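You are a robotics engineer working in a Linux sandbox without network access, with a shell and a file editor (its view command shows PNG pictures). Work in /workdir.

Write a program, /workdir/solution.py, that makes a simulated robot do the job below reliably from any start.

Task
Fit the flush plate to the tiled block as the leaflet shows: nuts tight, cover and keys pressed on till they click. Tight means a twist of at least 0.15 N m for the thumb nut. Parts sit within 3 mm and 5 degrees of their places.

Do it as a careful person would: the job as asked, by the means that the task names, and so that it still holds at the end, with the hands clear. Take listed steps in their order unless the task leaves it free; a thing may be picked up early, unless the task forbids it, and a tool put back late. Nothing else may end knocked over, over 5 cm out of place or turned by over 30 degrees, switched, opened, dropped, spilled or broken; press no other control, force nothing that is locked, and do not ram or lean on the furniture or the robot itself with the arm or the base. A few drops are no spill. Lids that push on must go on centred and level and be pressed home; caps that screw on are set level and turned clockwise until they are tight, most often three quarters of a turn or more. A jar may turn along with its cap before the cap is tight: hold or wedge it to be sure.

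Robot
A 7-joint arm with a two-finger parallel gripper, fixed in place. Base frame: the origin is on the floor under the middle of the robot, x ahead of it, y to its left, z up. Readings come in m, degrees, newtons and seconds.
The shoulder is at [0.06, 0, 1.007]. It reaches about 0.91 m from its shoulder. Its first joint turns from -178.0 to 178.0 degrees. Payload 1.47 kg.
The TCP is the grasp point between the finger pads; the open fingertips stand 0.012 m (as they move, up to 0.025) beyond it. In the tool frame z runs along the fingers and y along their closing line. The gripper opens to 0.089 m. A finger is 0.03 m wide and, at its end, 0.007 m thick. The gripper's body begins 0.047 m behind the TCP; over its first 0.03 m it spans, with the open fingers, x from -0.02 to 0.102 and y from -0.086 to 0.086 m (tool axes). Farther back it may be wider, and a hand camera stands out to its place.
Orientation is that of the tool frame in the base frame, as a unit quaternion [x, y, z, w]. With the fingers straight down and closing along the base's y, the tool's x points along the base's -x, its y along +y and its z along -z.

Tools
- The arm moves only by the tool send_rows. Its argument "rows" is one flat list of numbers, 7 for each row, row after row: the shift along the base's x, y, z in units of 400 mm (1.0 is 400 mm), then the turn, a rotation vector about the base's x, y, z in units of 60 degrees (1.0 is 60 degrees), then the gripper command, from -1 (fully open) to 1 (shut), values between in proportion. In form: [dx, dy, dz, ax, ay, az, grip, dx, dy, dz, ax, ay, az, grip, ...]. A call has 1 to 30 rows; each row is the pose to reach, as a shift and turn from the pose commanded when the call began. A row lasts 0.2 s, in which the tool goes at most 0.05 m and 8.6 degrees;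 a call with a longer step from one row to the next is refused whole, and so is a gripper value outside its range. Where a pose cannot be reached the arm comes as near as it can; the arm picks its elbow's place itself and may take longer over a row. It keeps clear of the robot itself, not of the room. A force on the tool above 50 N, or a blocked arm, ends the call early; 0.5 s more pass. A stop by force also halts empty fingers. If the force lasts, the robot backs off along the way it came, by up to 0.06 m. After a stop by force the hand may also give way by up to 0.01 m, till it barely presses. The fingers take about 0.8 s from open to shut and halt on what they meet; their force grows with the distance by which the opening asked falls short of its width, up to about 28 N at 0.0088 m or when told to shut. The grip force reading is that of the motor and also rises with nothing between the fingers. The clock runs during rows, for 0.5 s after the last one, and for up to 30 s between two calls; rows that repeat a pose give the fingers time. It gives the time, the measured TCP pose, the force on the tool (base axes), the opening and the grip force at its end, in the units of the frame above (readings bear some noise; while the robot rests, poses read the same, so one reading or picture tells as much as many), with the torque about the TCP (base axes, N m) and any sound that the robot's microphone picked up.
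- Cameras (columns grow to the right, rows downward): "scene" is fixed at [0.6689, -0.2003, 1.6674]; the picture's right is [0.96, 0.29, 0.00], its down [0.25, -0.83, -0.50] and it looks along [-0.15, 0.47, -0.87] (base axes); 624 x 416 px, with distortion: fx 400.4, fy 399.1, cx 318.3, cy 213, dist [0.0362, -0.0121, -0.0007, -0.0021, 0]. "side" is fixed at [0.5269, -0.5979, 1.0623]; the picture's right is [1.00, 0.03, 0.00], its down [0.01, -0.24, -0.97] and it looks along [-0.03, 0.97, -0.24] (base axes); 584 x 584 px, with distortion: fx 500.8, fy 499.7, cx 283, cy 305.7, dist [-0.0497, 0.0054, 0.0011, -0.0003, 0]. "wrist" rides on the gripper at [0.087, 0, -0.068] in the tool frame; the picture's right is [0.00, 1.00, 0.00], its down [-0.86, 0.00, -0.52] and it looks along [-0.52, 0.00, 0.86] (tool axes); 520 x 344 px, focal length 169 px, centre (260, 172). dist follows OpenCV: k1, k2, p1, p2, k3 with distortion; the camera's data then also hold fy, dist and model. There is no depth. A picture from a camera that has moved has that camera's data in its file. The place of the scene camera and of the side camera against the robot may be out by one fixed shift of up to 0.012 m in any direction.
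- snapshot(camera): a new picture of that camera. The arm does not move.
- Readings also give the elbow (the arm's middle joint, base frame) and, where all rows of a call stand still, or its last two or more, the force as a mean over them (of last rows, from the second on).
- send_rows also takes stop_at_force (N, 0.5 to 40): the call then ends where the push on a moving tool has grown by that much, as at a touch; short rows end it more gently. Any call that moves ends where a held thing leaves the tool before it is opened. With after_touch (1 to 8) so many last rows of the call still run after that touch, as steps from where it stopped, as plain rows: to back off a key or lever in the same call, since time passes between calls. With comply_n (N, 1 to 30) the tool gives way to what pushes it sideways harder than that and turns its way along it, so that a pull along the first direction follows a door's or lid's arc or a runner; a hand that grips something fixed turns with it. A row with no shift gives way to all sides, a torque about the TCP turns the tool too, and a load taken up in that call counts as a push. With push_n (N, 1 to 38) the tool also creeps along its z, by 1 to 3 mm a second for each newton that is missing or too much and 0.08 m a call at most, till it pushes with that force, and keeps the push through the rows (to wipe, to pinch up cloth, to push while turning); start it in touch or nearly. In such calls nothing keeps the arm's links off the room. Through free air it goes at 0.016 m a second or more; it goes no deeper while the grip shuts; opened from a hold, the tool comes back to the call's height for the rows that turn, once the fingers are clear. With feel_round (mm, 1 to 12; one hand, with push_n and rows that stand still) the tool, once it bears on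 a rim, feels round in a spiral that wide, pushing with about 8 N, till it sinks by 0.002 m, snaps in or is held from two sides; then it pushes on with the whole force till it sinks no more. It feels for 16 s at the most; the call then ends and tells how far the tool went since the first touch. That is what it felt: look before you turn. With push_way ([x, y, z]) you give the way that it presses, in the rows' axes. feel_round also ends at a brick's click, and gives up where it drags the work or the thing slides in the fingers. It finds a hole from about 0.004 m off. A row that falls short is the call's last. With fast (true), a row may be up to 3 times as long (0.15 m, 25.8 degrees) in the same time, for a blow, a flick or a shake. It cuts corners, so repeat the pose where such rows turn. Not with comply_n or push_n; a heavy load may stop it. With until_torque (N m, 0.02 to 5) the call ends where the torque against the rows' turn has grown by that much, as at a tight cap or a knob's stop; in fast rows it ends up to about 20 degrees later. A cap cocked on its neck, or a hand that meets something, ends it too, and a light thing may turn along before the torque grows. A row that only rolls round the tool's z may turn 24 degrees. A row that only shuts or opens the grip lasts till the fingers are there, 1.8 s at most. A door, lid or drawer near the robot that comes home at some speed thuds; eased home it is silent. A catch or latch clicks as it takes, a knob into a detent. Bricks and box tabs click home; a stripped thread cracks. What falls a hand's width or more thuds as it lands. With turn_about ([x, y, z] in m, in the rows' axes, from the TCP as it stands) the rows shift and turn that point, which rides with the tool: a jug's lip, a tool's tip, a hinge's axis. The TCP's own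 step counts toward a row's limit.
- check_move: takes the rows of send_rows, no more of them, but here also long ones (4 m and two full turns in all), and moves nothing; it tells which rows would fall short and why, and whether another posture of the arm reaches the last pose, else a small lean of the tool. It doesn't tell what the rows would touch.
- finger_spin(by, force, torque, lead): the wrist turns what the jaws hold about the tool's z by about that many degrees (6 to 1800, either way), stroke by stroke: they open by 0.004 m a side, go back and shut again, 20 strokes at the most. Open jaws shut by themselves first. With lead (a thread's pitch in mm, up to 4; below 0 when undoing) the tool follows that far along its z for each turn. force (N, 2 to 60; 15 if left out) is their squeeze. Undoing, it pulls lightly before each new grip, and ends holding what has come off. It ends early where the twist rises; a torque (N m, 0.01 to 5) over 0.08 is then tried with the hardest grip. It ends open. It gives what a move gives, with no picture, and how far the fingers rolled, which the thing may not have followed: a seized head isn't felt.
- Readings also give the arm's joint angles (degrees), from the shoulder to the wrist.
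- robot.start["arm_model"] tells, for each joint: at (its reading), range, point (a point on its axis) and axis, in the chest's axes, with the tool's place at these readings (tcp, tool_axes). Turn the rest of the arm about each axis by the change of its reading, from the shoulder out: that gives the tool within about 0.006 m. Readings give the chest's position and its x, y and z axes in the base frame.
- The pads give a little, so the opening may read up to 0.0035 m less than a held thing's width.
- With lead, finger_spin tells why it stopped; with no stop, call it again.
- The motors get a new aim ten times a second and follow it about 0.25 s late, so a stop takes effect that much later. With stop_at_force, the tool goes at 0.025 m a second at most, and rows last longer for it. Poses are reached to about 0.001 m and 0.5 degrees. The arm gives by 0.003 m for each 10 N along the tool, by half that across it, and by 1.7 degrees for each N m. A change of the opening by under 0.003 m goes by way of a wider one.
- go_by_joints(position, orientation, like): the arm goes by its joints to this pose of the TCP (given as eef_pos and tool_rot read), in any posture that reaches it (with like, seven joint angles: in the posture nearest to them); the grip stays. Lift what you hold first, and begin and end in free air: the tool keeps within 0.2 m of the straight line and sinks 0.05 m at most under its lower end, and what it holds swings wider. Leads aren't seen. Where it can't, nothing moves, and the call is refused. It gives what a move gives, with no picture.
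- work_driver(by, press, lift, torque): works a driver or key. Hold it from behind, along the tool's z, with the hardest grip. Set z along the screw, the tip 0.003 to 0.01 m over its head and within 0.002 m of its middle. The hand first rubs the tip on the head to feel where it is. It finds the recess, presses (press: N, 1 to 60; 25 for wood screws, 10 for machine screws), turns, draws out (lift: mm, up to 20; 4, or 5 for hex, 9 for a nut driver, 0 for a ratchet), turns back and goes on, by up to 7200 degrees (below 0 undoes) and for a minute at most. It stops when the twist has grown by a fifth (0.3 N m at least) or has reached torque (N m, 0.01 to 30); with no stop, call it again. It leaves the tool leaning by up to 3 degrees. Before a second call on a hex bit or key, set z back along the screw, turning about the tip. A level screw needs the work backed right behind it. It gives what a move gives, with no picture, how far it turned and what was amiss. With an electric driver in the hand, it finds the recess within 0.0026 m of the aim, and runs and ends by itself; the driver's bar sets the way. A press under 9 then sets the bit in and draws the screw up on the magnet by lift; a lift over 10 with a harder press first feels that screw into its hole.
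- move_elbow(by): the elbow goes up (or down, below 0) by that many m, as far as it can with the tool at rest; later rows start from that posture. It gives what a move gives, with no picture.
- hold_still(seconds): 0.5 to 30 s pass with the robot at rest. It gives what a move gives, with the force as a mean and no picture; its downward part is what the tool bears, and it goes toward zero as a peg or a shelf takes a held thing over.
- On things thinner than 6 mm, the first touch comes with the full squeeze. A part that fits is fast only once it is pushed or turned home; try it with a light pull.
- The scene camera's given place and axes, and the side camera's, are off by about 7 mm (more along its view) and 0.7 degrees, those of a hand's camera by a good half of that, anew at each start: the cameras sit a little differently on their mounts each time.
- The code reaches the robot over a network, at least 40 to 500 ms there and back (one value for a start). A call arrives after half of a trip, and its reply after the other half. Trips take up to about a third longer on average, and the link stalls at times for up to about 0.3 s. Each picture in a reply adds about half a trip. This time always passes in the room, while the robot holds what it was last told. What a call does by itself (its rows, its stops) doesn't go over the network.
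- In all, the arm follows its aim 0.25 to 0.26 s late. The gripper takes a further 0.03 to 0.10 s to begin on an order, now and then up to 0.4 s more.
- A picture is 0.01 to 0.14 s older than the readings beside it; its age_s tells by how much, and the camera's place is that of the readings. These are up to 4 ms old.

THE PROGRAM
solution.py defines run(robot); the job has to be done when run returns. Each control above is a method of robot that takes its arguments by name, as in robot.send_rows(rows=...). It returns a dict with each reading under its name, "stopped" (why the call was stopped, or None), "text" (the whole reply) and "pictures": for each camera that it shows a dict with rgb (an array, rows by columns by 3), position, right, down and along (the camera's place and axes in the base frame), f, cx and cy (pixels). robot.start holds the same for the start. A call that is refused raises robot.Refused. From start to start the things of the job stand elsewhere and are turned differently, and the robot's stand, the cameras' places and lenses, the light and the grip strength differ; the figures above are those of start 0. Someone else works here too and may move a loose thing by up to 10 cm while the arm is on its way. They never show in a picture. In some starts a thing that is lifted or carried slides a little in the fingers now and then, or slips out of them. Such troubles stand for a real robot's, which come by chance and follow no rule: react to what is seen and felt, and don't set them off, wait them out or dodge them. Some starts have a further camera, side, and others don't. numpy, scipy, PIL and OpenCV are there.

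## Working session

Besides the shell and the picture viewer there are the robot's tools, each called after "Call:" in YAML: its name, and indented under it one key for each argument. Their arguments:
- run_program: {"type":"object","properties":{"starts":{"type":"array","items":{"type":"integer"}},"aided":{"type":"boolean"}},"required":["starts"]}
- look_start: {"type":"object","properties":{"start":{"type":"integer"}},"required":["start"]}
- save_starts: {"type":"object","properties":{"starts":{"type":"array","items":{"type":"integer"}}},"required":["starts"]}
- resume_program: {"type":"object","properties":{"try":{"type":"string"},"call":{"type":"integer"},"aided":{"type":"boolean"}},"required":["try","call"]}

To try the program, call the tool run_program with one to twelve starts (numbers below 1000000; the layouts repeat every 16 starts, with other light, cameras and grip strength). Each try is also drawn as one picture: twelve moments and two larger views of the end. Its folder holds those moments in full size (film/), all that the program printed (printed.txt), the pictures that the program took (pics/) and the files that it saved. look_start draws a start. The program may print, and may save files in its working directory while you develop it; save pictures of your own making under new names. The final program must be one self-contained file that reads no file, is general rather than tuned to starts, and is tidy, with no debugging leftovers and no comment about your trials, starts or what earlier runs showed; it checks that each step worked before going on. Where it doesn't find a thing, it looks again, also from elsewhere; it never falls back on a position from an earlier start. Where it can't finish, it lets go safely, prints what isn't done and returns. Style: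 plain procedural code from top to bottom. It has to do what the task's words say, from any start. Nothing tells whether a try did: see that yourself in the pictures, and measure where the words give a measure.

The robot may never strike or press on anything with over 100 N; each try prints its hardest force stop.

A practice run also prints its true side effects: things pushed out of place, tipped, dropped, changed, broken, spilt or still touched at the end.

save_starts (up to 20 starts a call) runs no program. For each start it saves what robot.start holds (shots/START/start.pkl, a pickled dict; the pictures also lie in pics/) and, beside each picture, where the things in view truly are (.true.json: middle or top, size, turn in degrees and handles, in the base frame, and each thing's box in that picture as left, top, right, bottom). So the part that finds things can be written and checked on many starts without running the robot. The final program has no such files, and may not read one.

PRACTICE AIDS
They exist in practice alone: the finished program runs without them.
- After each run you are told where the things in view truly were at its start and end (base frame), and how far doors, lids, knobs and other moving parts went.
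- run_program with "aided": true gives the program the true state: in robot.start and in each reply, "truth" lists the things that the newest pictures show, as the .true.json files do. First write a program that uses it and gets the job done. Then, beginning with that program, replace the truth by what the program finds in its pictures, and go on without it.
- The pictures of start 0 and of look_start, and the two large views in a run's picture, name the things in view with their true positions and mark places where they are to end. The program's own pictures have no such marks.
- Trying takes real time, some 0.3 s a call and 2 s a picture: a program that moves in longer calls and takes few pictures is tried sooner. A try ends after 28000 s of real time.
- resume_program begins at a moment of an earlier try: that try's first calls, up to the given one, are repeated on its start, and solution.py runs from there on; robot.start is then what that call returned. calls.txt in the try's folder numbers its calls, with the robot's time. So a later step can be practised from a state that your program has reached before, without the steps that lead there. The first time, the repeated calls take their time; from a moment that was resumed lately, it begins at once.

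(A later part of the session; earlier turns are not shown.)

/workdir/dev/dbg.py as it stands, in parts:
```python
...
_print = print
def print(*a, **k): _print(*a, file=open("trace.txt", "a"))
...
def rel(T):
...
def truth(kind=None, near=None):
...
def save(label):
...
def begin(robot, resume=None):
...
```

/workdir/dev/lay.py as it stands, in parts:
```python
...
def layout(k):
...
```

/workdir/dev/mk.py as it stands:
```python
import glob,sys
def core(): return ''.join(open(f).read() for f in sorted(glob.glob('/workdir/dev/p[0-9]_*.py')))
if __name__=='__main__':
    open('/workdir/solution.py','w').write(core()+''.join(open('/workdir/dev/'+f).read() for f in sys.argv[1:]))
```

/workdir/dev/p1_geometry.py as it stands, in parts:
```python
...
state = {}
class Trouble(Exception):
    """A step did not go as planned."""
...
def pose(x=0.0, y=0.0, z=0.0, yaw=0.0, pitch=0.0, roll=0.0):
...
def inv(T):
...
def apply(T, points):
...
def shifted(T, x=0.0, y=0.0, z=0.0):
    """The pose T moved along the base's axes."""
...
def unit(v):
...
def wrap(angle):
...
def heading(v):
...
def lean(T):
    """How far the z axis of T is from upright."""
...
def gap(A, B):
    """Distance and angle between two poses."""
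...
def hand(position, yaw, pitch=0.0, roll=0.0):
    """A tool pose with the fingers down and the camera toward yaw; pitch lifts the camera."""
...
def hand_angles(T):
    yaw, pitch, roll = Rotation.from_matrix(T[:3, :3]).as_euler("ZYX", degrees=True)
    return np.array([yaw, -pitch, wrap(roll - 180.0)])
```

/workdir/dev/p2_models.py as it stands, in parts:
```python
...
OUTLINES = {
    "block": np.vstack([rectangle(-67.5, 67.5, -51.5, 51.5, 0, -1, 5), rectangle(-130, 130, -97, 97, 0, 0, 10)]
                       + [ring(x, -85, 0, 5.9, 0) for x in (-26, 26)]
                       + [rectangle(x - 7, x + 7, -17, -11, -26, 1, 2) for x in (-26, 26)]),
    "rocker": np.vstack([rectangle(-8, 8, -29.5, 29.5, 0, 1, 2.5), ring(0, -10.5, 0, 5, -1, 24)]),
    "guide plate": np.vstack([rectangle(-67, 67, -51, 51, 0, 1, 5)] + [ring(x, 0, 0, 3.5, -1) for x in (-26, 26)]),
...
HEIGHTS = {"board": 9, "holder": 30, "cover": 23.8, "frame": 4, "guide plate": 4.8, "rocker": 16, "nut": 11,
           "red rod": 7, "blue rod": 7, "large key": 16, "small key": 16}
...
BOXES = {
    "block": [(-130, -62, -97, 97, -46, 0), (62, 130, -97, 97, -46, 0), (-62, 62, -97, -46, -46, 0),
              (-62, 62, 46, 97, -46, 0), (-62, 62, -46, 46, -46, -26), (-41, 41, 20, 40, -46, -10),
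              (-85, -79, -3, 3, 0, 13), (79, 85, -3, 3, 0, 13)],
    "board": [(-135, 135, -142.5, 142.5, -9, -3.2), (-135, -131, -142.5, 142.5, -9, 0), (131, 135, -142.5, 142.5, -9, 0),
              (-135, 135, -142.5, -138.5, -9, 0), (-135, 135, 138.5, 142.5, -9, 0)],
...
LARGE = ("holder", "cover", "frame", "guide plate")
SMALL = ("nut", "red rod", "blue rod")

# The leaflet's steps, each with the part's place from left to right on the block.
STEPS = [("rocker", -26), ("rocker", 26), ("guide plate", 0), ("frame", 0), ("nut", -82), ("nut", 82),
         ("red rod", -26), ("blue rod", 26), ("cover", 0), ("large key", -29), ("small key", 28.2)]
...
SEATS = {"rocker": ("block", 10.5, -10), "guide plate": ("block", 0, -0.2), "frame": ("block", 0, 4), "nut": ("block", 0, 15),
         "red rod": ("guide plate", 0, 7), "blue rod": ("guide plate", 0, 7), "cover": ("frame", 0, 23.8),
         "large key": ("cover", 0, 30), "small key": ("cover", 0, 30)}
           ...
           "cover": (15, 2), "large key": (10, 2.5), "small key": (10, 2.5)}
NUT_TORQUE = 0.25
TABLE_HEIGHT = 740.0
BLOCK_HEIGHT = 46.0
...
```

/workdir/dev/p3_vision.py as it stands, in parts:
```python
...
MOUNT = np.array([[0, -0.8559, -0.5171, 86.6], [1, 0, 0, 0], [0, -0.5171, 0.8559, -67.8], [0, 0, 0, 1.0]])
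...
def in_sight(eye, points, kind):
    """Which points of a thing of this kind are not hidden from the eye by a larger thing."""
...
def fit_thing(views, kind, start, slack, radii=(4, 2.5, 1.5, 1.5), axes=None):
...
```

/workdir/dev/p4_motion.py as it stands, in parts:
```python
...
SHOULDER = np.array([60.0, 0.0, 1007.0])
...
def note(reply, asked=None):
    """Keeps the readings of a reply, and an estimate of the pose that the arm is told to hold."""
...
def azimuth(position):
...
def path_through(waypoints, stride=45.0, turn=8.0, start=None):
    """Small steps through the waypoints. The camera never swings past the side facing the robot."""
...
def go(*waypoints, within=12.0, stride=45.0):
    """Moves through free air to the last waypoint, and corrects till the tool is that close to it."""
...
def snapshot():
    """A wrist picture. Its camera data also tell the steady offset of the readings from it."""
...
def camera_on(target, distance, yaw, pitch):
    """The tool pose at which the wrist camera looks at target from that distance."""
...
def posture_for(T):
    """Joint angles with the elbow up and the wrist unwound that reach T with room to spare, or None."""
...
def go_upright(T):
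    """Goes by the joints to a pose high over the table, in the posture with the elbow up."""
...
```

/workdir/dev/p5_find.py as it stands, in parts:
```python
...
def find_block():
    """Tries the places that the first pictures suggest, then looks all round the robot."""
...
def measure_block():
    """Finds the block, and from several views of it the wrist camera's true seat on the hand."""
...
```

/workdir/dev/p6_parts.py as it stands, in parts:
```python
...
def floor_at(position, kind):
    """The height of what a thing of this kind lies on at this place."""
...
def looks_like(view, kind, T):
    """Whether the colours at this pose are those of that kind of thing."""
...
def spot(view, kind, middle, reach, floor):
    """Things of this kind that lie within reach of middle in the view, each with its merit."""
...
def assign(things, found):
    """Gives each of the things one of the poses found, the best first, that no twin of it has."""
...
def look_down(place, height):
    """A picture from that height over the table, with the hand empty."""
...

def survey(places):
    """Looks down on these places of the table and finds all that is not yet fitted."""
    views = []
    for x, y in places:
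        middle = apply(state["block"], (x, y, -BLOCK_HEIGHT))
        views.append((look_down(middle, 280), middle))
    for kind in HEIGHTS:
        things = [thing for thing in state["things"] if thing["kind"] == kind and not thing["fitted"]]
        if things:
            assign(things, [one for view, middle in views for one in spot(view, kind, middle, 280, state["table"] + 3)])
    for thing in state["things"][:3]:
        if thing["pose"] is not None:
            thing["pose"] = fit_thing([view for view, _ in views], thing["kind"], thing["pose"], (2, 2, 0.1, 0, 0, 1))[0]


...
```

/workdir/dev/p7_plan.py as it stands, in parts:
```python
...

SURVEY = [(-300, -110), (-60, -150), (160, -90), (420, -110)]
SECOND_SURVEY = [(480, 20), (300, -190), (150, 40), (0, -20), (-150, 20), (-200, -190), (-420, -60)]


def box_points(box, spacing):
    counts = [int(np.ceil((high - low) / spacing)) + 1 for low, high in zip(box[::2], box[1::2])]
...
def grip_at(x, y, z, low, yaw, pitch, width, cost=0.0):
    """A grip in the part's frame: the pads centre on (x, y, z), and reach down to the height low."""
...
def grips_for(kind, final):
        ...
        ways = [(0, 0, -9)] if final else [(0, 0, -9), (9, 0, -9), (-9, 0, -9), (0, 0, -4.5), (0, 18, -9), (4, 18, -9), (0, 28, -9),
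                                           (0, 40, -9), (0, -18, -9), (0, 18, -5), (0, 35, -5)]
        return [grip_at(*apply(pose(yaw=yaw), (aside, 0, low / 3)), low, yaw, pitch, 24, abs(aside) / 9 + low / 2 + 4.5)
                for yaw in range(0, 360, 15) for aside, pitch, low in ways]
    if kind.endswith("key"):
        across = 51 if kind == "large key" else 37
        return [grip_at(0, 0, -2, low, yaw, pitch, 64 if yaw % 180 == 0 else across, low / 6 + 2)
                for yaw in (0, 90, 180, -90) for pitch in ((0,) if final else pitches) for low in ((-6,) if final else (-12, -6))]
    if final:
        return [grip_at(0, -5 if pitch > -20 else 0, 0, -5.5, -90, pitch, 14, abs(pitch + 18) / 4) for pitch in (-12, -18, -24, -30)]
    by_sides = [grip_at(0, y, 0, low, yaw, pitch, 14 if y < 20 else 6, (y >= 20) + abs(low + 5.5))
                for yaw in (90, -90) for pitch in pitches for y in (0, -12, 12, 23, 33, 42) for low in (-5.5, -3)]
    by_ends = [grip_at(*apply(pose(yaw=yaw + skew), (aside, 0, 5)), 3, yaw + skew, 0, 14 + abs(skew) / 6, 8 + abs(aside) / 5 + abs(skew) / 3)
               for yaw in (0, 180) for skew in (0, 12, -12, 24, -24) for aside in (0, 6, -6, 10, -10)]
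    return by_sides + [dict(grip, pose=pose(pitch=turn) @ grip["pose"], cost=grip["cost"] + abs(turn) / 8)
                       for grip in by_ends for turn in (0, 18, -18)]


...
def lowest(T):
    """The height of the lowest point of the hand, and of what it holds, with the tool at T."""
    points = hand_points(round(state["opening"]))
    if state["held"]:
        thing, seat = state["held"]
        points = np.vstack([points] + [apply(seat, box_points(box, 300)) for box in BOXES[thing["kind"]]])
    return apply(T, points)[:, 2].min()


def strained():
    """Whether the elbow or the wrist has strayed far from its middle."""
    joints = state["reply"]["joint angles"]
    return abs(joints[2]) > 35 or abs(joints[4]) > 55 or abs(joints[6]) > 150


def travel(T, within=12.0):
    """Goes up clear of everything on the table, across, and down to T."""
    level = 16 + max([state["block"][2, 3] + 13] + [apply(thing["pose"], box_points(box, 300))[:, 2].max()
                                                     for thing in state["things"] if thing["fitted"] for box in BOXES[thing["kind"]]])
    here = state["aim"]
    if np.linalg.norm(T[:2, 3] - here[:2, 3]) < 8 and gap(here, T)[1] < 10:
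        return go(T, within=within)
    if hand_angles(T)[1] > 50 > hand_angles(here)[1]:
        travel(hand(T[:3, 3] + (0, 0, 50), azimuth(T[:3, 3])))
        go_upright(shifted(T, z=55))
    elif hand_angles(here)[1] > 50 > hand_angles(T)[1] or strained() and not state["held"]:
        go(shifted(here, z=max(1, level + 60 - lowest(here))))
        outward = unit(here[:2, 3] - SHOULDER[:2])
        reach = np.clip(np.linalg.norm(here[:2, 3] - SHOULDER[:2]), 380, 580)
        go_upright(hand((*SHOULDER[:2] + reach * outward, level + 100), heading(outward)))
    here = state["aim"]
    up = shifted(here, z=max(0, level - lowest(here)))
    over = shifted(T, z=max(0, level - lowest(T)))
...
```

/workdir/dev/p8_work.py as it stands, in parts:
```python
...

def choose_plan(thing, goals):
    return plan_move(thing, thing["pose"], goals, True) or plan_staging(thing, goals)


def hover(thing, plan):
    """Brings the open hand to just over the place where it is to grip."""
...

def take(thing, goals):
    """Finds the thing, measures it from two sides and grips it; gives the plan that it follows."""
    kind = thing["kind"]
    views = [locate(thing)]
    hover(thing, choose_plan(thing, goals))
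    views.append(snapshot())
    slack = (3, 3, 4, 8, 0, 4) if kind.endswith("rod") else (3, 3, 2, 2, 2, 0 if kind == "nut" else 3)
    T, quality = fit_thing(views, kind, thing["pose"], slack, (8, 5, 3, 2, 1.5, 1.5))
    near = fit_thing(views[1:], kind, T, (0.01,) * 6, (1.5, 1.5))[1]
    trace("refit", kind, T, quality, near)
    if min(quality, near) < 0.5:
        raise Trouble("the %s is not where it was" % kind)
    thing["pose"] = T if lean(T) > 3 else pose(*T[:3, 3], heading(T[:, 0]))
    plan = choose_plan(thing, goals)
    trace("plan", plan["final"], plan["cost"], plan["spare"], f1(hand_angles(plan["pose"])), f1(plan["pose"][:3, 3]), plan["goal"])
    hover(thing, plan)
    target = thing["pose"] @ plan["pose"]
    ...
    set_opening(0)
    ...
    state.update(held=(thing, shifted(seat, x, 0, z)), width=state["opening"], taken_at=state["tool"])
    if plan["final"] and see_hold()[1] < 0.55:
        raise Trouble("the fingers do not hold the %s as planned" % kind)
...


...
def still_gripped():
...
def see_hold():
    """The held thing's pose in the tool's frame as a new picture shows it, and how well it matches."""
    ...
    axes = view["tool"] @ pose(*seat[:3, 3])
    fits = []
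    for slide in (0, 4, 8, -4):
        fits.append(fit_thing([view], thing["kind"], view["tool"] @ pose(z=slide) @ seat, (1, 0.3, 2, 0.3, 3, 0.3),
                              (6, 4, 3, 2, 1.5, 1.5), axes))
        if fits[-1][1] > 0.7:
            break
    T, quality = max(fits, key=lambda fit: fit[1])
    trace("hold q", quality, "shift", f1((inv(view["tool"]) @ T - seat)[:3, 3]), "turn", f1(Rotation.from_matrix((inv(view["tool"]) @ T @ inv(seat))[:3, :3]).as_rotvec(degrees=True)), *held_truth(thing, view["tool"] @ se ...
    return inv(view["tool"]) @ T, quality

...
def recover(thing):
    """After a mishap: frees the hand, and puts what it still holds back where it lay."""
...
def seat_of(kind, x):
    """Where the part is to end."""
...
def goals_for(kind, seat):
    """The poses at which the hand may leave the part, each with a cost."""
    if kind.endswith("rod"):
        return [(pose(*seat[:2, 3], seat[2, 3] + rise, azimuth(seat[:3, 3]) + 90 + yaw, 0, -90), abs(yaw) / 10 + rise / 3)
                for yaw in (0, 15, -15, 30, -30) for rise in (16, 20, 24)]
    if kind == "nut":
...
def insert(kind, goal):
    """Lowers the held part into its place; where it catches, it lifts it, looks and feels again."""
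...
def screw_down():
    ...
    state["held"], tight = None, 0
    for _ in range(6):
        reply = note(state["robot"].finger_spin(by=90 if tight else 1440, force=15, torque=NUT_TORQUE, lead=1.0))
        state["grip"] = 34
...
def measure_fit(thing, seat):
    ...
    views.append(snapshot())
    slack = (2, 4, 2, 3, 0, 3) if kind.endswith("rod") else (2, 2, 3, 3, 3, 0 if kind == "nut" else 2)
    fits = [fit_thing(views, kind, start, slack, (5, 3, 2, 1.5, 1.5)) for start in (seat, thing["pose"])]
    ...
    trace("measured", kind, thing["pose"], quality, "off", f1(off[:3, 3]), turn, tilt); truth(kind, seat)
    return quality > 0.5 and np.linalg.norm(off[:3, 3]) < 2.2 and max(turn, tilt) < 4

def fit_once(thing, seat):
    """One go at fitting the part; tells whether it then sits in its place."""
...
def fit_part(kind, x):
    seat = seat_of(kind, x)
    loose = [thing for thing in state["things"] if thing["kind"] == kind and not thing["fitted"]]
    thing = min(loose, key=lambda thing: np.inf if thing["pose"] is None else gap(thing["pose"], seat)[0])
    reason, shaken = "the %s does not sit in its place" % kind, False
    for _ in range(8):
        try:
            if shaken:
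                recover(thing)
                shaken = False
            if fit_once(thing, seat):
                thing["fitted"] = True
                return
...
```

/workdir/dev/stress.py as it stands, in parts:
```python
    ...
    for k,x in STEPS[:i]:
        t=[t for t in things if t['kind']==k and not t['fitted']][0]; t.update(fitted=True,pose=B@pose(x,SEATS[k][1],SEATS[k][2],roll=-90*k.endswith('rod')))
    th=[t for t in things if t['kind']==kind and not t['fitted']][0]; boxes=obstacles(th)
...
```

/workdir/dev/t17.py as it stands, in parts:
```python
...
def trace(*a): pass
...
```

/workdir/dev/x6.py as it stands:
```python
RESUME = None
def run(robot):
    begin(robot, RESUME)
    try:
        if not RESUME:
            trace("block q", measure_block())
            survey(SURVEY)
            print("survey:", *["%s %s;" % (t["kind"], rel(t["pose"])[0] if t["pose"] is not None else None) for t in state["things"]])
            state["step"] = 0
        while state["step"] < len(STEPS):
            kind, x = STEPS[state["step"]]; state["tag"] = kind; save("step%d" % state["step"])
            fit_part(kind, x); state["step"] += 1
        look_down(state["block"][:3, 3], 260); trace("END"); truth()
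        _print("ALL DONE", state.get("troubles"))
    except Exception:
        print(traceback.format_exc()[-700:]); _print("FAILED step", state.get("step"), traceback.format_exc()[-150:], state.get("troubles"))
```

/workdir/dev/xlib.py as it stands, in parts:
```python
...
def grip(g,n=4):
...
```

View /tmp/a.png

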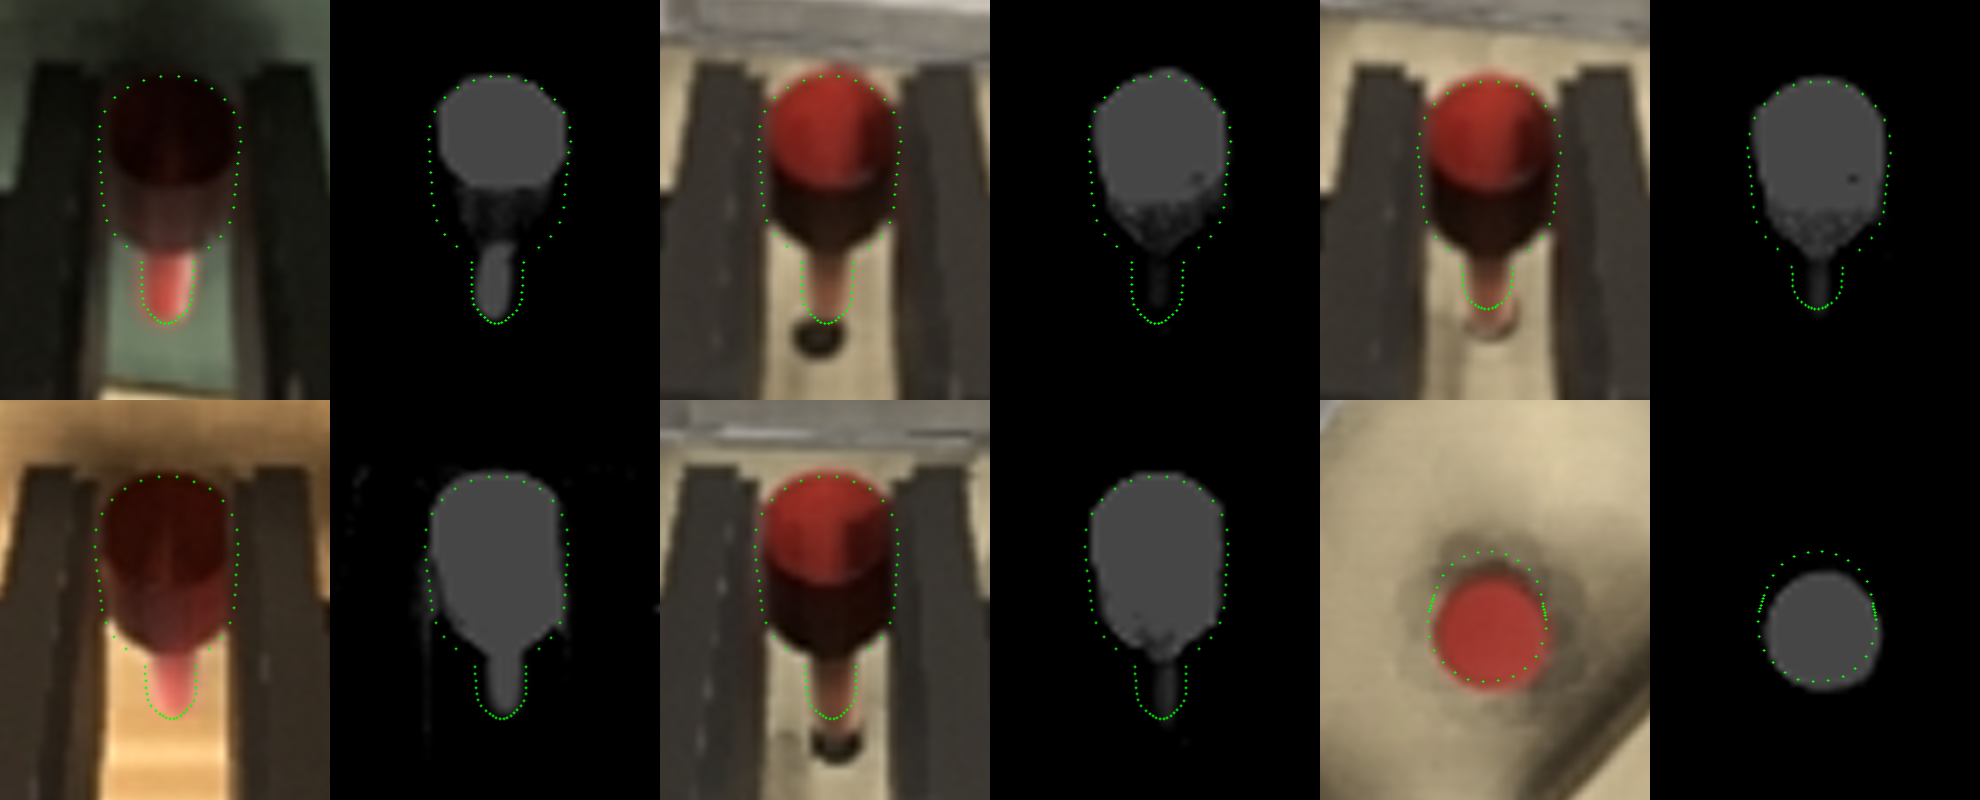

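```bash
cd /workdir/dev; cp -r /workdir/dev /tmp/dev_023; python3 - <<'EOF'
import re
def sub(f,a,b):
    s=open(f).read(); assert s.count(a)==1,(f,a,s.count(a)); open(f,'w').write(s.replace(a,b))

# ---- survey with a second round; boards and holder are kept once found
s=open('p6_parts.py').read()
i=s.index('def survey(places):')
s=s[:i]+'''def survey():
    """Looks down on the table from place to place till all that is loose is found."""
    views = []
    for places in SURVEYS:
        for x, y in places:
            middle = apply(state["block"], (x, y, -BLOCK_HEIGHT))
            views.append((look_down(middle, 280), middle))
        for kind in HEIGHTS:
            things = [thing for thing in state["things"] if thing["kind"] == kind and not thing["settled"]]
            if things:
                assign(things, [one for view, middle in views for one in spot(view, kind, middle, 280, state["table"] + 3)])
        for thing in state["things"]:
            if thing["kind"] in ("board", "holder") and thing["pose"] is not None and not thing["settled"]:
                T, _ = fit_thing([view for view, _ in views], thing["kind"], thing["pose"], (2, 2, 0.1, 0, 0, 1))
                thing.update(pose=T, settled=True)
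        if all(thing["pose"] is not None for thing in state["things"]):
            return


def locate(thing):
    """Looks down on the thing, and all over the table if it is not there; gives the view."""
    kind = thing["kind"]
    for search in (False, True):
        if search:
            survey()
        for _ in range(2):
            if thing["pose"] is None:
                break
            before = thing["pose"]
            middle = before[:3, 3]
            view = look_down(middle, 225)
            found = spot(view, kind, middle, 130, floor_at(middle, kind))
            T, quality = fit_thing([view], kind, before, (1, 1, 0.3, 0.3, 0.3, 1), (2, 1.5, 1.5))
            if quality > 0.75 and looks_like(view, kind, T):
                found.append((1.0, T))
            assign([thing], [(merit - gap(T, before)[0] / 400, T) for merit, T in found])
            trace("locate", kind, thing["pose"], len(found), quality)
            if thing["pose"] is not None and gap(thing["pose"], before)[0] < 40:
                return view
    raise Trouble("the %s was not found" % kind)


def share_in_sight(T, thing):
    """How much of the thing's outline the wrist camera can see with the tool at T."""
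    points = apply(thing["pose"], OUTLINES[thing["kind"]][:, :3])
    return in_sight((T @ MOUNT)[:3, 3], points, thing["kind"]).mean()


def look_across(thing):
    """A slanting picture of a rod from its side, which tells its height and its slope."""
    middle = apply(thing["pose"], (0, 10, 0))
    options = []
    for yaw, pitch in itertools.product(range(-120, 121, 15), (0, 12)):
        T = camera_on(middle, 185, azimuth(middle) + yaw, pitch)
        if posture_for(T) is not None:
            across = np.linalg.norm(np.cross(T[:3, 1], thing["pose"][:3, 0]))
            options.append((share_in_sight(T, thing) ** 2 * (0.5 + across) - abs(yaw) / 500 - pitch / 60, T))
    if options:
        travel(max(options, key=lambda option: option[0])[1])
    return snapshot()


def recheck_block():
    """Measures the block again and, if it has moved, moves the fitted parts' poses with it."""
    before = state["block"]
    T, quality = fit_thing([look_down(before[:3, 3], 300)], "block", before, (5, 5, 0.1, 0, 0, 3), (6, 4, 3, 2, 1.5, 1.5))
    trace("block again", T, quality)
    if quality < 0.5:
        T = find_block()[0]
    distance, angle = gap(T, before)
    if distance > 1.5 or angle > 1:
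        state["block"] = pose(*T[:2, 3], before[2, 3], heading(T[:, 0]))
        for thing in state["things"]:
            if thing["settled"] and thing["kind"] in SEATS:
                thing["pose"] = state["block"] @ inv(before) @ thing["pose"]


'''
open('p6_parts.py','w').write(s)
for f in ('p6_parts.py','p7_plan.py','p8_work.py','lay.py','stress.py'):
    s=open(f).read(); s=s.replace('"fitted"','"settled"').replace("'fitted'","'settled'").replace('fitted=','settled='); open(f,'w').write(s)
sub('p7_plan.py','''SURVEY = [(-300, -110), (-60, -150), (160, -90), (420, -110)]
SECOND_SURVEY = [(480, 20), (300, -190), (150, 40), (0, -20), (-150, 20), (-200, -190), (-420, -60)]


''','')
sub('p2_models.py','NUT_TORQUE = 0.25','''# Places in the block's frame to look down on: a first round, and a second if something is missing.
SURVEYS = ([(-300, -110), (-60, -150), (160, -90), (420, -110)],
           [(480, 20), (300, -190), (150, 40), (0, -20), (-150, 20), (-200, -190), (-420, -60)])
NUT_TORQUE = 0.25''')

# ---- rods
sub('p7_plan.py','''    if final:
        return [grip_at(0, -5 if pitch > -20 else 0, 0, -5.5, -90, pitch, 14, abs(pitch + 18) / 4) for pitch in (-12, -18, -24, -30)]
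''','''    if final:
        lying = [grip_at(0, -5 if pitch > -20 else 0, 0, -5.5, -90, pitch, 14, abs(pitch + 18) / 4) for pitch in (-12, -18, -24, -30)]
        standing = [grip_at(0, 0, 3, -3, yaw, 0, 14) for yaw in range(0, 360, 45)]
        return lying + [dict(grip, pose=pose(roll=90) @ grip["pose"]) for grip in standing]
''')
s=open('p7_plan.py').read()
i=s.index('def travel(T')
s=s[:i]+'''def safe_level():
    """A height that is clear of everything on the table."""
    tops = [apply(thing["pose"], box_points(box, 300))[:, 2].max()
            for thing in state["things"] if thing["settled"] for box in BOXES[thing["kind"]]]
    return 16 + max([state["block"][2, 3] + 13] + tops)


def pass_over(T, within=12.0):
    """Goes up to the safe level, across, and down to T."""
    here, level = state["aim"], safe_level()
    up = shifted(here, z=max(0, level - lowest(here)))
    over = shifted(T, z=max(0, level - lowest(T)))
    across = [shifted(step, z=max(0, level - lowest(step))) for step in path_through([over], start=up)]
    go(*[up][:int(gap(up, here)[0] > 1)], *across, *[T][:int(gap(over, T)[0] > 1)], within=within)


def unwind():
    """Lifts the empty hand and brings the arm back into its easiest posture."""
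    here, level = state["aim"], safe_level()
    go(shifted(here, z=max(1, level + 60 - lowest(here))))
    outward = unit(here[:2, 3] - SHOULDER[:2])
    reach = np.clip(np.linalg.norm(here[:2, 3] - SHOULDER[:2]), 380, 580)
    go_upright(hand((*SHOULDER[:2] + reach * outward, level + 100), heading(outward)))


def travel(T, within=12.0):
    """Goes to T over the things on the table. The hand tips onto its side only on the spot."""
    if np.linalg.norm(T[:2, 3] - state["aim"][:2, 3]) < 8 and gap(state["aim"], T)[1] < 10:
        return go(T, within=within)
    tipped = [P for P in (state["aim"], T) if hand_angles(P)[1] > 50]
    if len(tipped) == 1:
        pass_over(hand(tipped[0][:3, 3] + (0, 0, 30), hand_angles(tipped[0])[0]))
    if strained() and not state["held"]:
        unwind()
    pass_over(T, within)


'''
open('p7_plan.py','w').write(s)

sub('p8_work.py','''    views = [locate(thing)]
    hover(thing, choose_plan(thing, goals))
    views.append(snapshot())
    slack = (3, 3, 4, 8, 0, 4) if kind.endswith("rod") else (3, 3, 2, 2, 2, 0 if kind == "nut" else 3)
    T, quality = fit_thing(views, kind, thing["pose"], slack, (8, 5, 3, 2, 1.5, 1.5))
    near = fit_thing(views[1:], kind, T, (0.01,) * 6, (1.5, 1.5))[1]
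    trace("refit", kind, T, quality, near)
    if min(quality, near) < 0.5:
        raise Trouble("the %s is not where it was" % kind)
    thing["pose"] = T if lean(T) > 3 else pose(*T[:3, 3], heading(T[:, 0]))
    plan = choose_plan(thing, goals)
''','''    views = [locate(thing)]
    if kind.endswith("rod"):
        views.append(look_across(thing))
        refit(thing, views)
    hover(thing, choose_plan(thing, goals))
    if share_in_sight(state["tool"], thing) > 0.5:
        refit(thing, views + [snapshot()])
    plan = choose_plan(thing, goals)
''')
sub('p8_work.py','''def take(thing, goals):''','''def refit(thing, views):
    """Measures the thing in all the views; the newest one must still show it there."""
    kind = thing["kind"]
    slack = (3, 3, 4, 10, 0, 4) if kind.endswith("rod") else (3, 3, 2, 2, 2, 0 if kind == "nut" else 3)
    T, quality = fit_thing(views, kind, thing["pose"], slack, (8, 5, 3, 2, 1.5, 1.5))
    newest = fit_thing(views[-1:], kind, T, (0.01,) * 6, (1.5, 1.5))[1]
    trace("refit", kind, T, quality, newest); truth(kind, T)
    if min(quality, newest) < least_match(kind):
        raise Trouble("the %s is not where it was" % kind)
    thing["pose"] = T if lean(T) > 4 else pose(*T[:3, 3], heading(T[:, 0]))


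def take(thing, goals):''')
sub('p8_work.py','''def choose_plan(''','''def least_match(kind):
    """The share of a part's outline that a picture must show where the part is thought to be."""
    return 0.4 if kind.endswith("rod") else 0.5


def choose_plan(''')
sub('p8_work.py','see_hold()[1] < 0.55','see_hold()[1] < least_match(kind)')
sub('p8_work.py','''    fits = []
    for slide in (0, 4, 8, -4):
        fits.append(fit_thing([view], thing["kind"], view["tool"] @ pose(z=slide) @ seat, (1, 0.3, 2, 0.3, 3, 0.3),
                              (6, 4, 3, 2, 1.5, 1.5), axes))
        if fits[-1][1] > 0.7:
            break
    T, quality = max(fits, key=lambda fit: fit[1])
''','''    slack = (1, 0.3, 2, 0.3, 0.5 if thing["kind"].endswith("rod") else 3, 0.3)
    fits = []
    for slide in (0, 4, 8, -4):
        T, quality = fit_thing([view], thing["kind"], view["tool"] @ pose(z=slide) @ seat, slack, (6, 4, 3, 2, 1.5, 1.5), axes)
        fits.append((quality - gap(T, view["tool"] @ seat)[0] / 40, quality, T))
        if fits[-1][0] > 0.7:
            break
    _, quality, T = max(fits, key=lambda fit: fit[0])
''')
sub('p8_work.py','''    thing, seat = state["held"]
    if not still_gripped():
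        raise Trouble("the %s slipped out of the fingers" % thing["kind"])
    seen, quality = see_hold()
    if quality < 0.5:
        raise Trouble("the %s has moved too far in the fingers" % thing["kind"])
    across = np.linalg.norm(np.cross((seen - seat)[:3, 3], unit(seat[:3, 3] - MOUNT[:3, 3])))
    if across > 0.8 or gap(seen, seat)[1] > (3 if thing["kind"] in SMALL else 1):
''','''    thing, seat = state["held"]
    kind = thing["kind"]
    if not still_gripped():
        raise Trouble("the %s slipped out of the fingers" % kind)
    seen, quality = see_hold()
    across = np.linalg.norm(np.cross((seen - seat)[:3, 3], unit(seat[:3, 3] - MOUNT[:3, 3])))
    if quality < least_match(kind) or kind.endswith("rod") and across > 2.5:
        raise Trouble("the %s has moved too far in the fingers" % kind)
    if not kind.endswith("rod") and (across > 0.8 or gap(seen, seat)[1] > (3 if kind == "nut" else 1)):
''')
sub('p2_models.py','SMALL = ("nut", "red rod", "blue rod")\n','')
sub('p8_work.py','''azimuth(seat[:3, 3]) + 90 + yaw, 0, -90), abs(yaw) / 10 + rise / 3)
                for yaw in (0, 15, -15, 30, -30) for rise in (16, 20, 24)]''','''azimuth(seat[:3, 3]) + 90 + yaw, 0, -90), abs(abs(yaw) - 85) / 10 + rise / 3)
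                for yaw in (70, 85, 100, -70, -85, -100) for rise in (2, 16, 20, 24)]''')
sub('p8_work.py','for _ in range(6):\n        reply = note(state["robot"].finger_spin','for _ in range(8):\n        reply = note(state["robot"].finger_spin')
sub('p8_work.py','slack = (2, 4, 2, 3, 0, 3) if','slack = (2, 4, 2, 0.5, 0, 0.5) if')
sub('p8_work.py','np.linalg.norm(off[:3, 3]) < 2.2 and','np.linalg.norm(off[:3, 3]) < (2.9 if kind.endswith("rod") else 2.2) and')
sub('p8_work.py','''    seat = seat_of(kind, x)
    loose = [thing for thing in state["things"] if thing["kind"] == kind and not thing["settled"]]
    thing = min(loose, key=lambda thing: np.inf if thing["pose"] is None else gap(thing["pose"], seat)[0])
    reason, shaken = "the %s does not sit in its place" % kind, False
    for _ in range(8):
        try:
            if shaken:
                recover(thing)
                shaken = False
            if fit_once(thing, seat):
''','''    loose = [thing for thing in state["things"] if thing["kind"] == kind and not thing["settled"]]
    thing = min(loose, key=lambda thing: np.inf if thing["pose"] is None else gap(thing["pose"], seat_of(kind, x))[0])
    reason, shaken = "the %s does not sit in its place" % kind, False
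    for attempt in range(8):
        try:
            if shaken:
                recover(thing)
                shaken = False
            if attempt in (2, 5):
                recheck_block()
            if fit_once(thing, seat_of(kind, x)):
''')
open('x6.py','w').write('''RESUME = None
SKIP = ("nut",)
def run(robot):
    begin(robot, RESUME)
    try:
        if not RESUME:
            trace("block q", measure_block())
            survey()
            print("survey:", *["%s %s;" % (t["kind"], rel(t["pose"])[0] if t["pose"] is not None else None) for t in state["things"]])
            state["step"] = 0
        while state["step"] < len(STEPS):
            kind, x = STEPS[state["step"]]; state["tag"] = kind; save("step%d" % state["step"])
            if kind not in SKIP: fit_part(kind, x)
            state["step"] += 1
        look_down(state["block"][:3, 3], 260); trace("END"); truth()
        _print("ALL DONE", state.get("troubles"))
    except Exception:
        print(traceback.format_exc()[-700:]); _print("FAILED step", state.get("step"), traceback.format_exc()[-150:], state.get("troubles"))
''')
EOF
sed -i 's/^BASE=pickle.load.*$/&\nfor _t in BASE["things"]: _t["settled"]=_t.pop("fitted")/' lay.py
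time python3 lay.py 0 1 2 3 4 5 6 7 8 9 10 11 12 13 14 15
```

```text
0 roc:10 roc:10 gui:8 fra:9 nut:8 nut:S22(4s) red:19 red:S26(8s) blu:18 blu:18 cov:9 lar:11 sma:11
1 roc:10 roc:14 gui:8 fra:9 nut:8 nut:8 red:17 red:19 blu:19 blu:19 cov:9 lar:10 sma:S21
2 roc:10 roc:9 gui:8 fra:9 nut:8 nut:S17(4s) red:S28(5s) red:S28(6s) blu:17 blu:S27(7s) cov:9 lar:10 sma:11
3 roc:9 roc:14 gui:8 fra:9 nut:8 nut:8 red:S34(4s) red:S36(4s) blu:S25(7s) blu:19 cov:9 lar:11 sma:11
4 roc:9 roc:9 gui:8 fra:9 nut:8 nut:S19(4s) red:S26(6s) red:22 blu:18 blu:20 cov:9 lar:11 sma:11
5 roc:S19(3s) roc:9 gui:8 fra:9 nut:S18(6s) nut:8 red:S27(6s) red:S25(6s) blu:18 blu:S27(7s) cov:9 lar:11 sma:12
6 roc:10 roc:9 gui:8 fra:9 nut:S18(8s) nut:8 red:19 red:17 blu:S27(5s) blu:S26(4s) cov:9 lar:11 sma:11
7 roc:11 roc:10 gui:8 fra:9 nut:S20(7s) nut:8 red:17 red:18 blu:18 blu:21 cov:9 lar:11 sma:10
8 roc:11 roc:11 gui:8 fra:9 nut:8 nut:8 red:S38 red:S47 blu:S30(3s) blu:24 cov:9 lar:10 sma:10
9 roc:S19(4s) roc:11 gui:8 fra:9 nut:13 nut:8 red:S28(5s) red:20 blu:19 blu:18 cov:9 lar:11 sma:11
10 roc:9 roc:11 gui:8 fra:9 nut:17 nut:8 red:17 red:19 blu:18 blu:20 cov:9 lar:11 sma:S20
11 roc:9 roc:13 gui:8 fra:9 nut:8 nut:8 red:18 red:20 blu:S28(4s) blu:S28(4s) cov:9 lar:11 sma:10
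12 roc:12 roc:9 gui:8 fra:9 nut:8 nut:S27(4s) red:S26(5s) red:S29(5s) blu:S26(5s) blu:S28(5s) cov:9 lar:11 sma:11
13 roc:11 roc:9 gui:8 fra:10 nut:S21(7s) nut:8 red:S30 red:S29 blu:S40 blu:S40 cov:9 lar:10 sma:11
14 roc:9 roc:11 gui:8 fra:9 nut:S19(4s) nut:S21(7s) red:S28(6s) red:S27(5s) blu:S29(4s) blu:S27(4s) cov:10 lar:10 sma:10
15 roc:12 roc:12 gui:8 fra:9 nut:S18(6s) nut:8 red:S27(7s) red:17 blu:S28(7s) blu:19 cov:9 lar:S21 sma:11<string>:916: UserWarning: Gimbal lock detected. Setting third angle to zero since it is not possible to uniquely determine all angles.

real	4m26.393s
user	4m26.309s
sys	0m0.188s
```

```bash
cd /workdir/dev; python3 - <<'EOF'
def sub(f,a,b):
    s=open(f).read(); assert s.count(a)==1,(f,a,s.count(a)); open(f,'w').write(s.replace(a,b))
sub('p1_geometry.py','''    yaw, pitch, roll = Rotation.from_matrix(T[:3, :3]).as_euler("ZYX", degrees=True)
    return np.array([yaw, -pitch, wrap(roll - 180.0)])''','''    return np.array([heading(T[:, 0]), np.degrees(np.arcsin(np.clip(T[2, 0], -1, 1))), heading((-T[2, 2], -T[2, 1]))])''')
EOF
python3 - <<'EOF'
import sys; sys.path.insert(0,'/workdir/dev')
from lay import *
for a in [(10,20,5),(-170,-30,-8),(100,72,2)]: print(hand_angles(hand((0,0,0),*a)))
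things=layout(1); seat=state['block']@pose(-26,0,7,roll=-90)
for k,x in (('red rod',-26),('blue rod',26)):
  th=[t for t in things if t['kind']==k][0]; seat=state['block']@pose(x,0,7,roll=-90)
  for t in things:
    if t['kind'] in ('guide plate','frame'): t['pose']=state['block']@pose(z=SEATS[t['kind']][2])
  for t,xx in zip([t for t in things if t['kind']=='nut'],(-82,82)): t['pose']=state['block']@pose(xx,0,15)
  p=choose_plan(th,goals_for(k,seat)); T=p['goal']@p['pose']; print(rel(p['goal']),hand_angles(T),azimuth(T[:3,3]),posture_for(T))
  th['pose']=seat; p=choose_plan(th,goals_for(k,seat)); T=p['goal']@p['pose']; print('standing',rel(p['goal']),rel(T),hand_angles(T),posture_for(T))
EOF
python3 mk.py dbg.py x6.py
```

```text
[10. 20.  5.]
[-170.  -30.   -8.]
[100.  72.   2.]
([-26.0, 0.0, 23.0], [84.6, 0.0, -90.0]) [-95.41  72.    -0.  ] -7.412704902241062 [ 20.87  35.23   0.   115.28 -58.7   86.47 153.75]
standing ([-26.0, 0.0, 9.0], [84.6, 0.0, -90.0]) ([-26.0, 0.0, 31.0], [84.6, 0.0, 180.0]) [-5.41 -0.   -0.  ] [-10.42   7.91   0.   134.93  -0.01  37.16  -5.01]
([26.0, -0.0, 27.0], [-111.9, 0.0, -90.0]) [68.06 72.   -0.  ] -19.85870783757521 [ -47.56   36.      0.    113.06   59.18   86.93 -152.33]
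standing ([26.0, -0.0, 9.0], [93.1, 0.0, -90.0]) ([26.0, -0.0, 31.0], [93.1, 0.0, 180.0]) [ 3.06  0.   -0.  ] [-16.96   9.85   0.   132.29  -0.01  37.86 -20.01]
```

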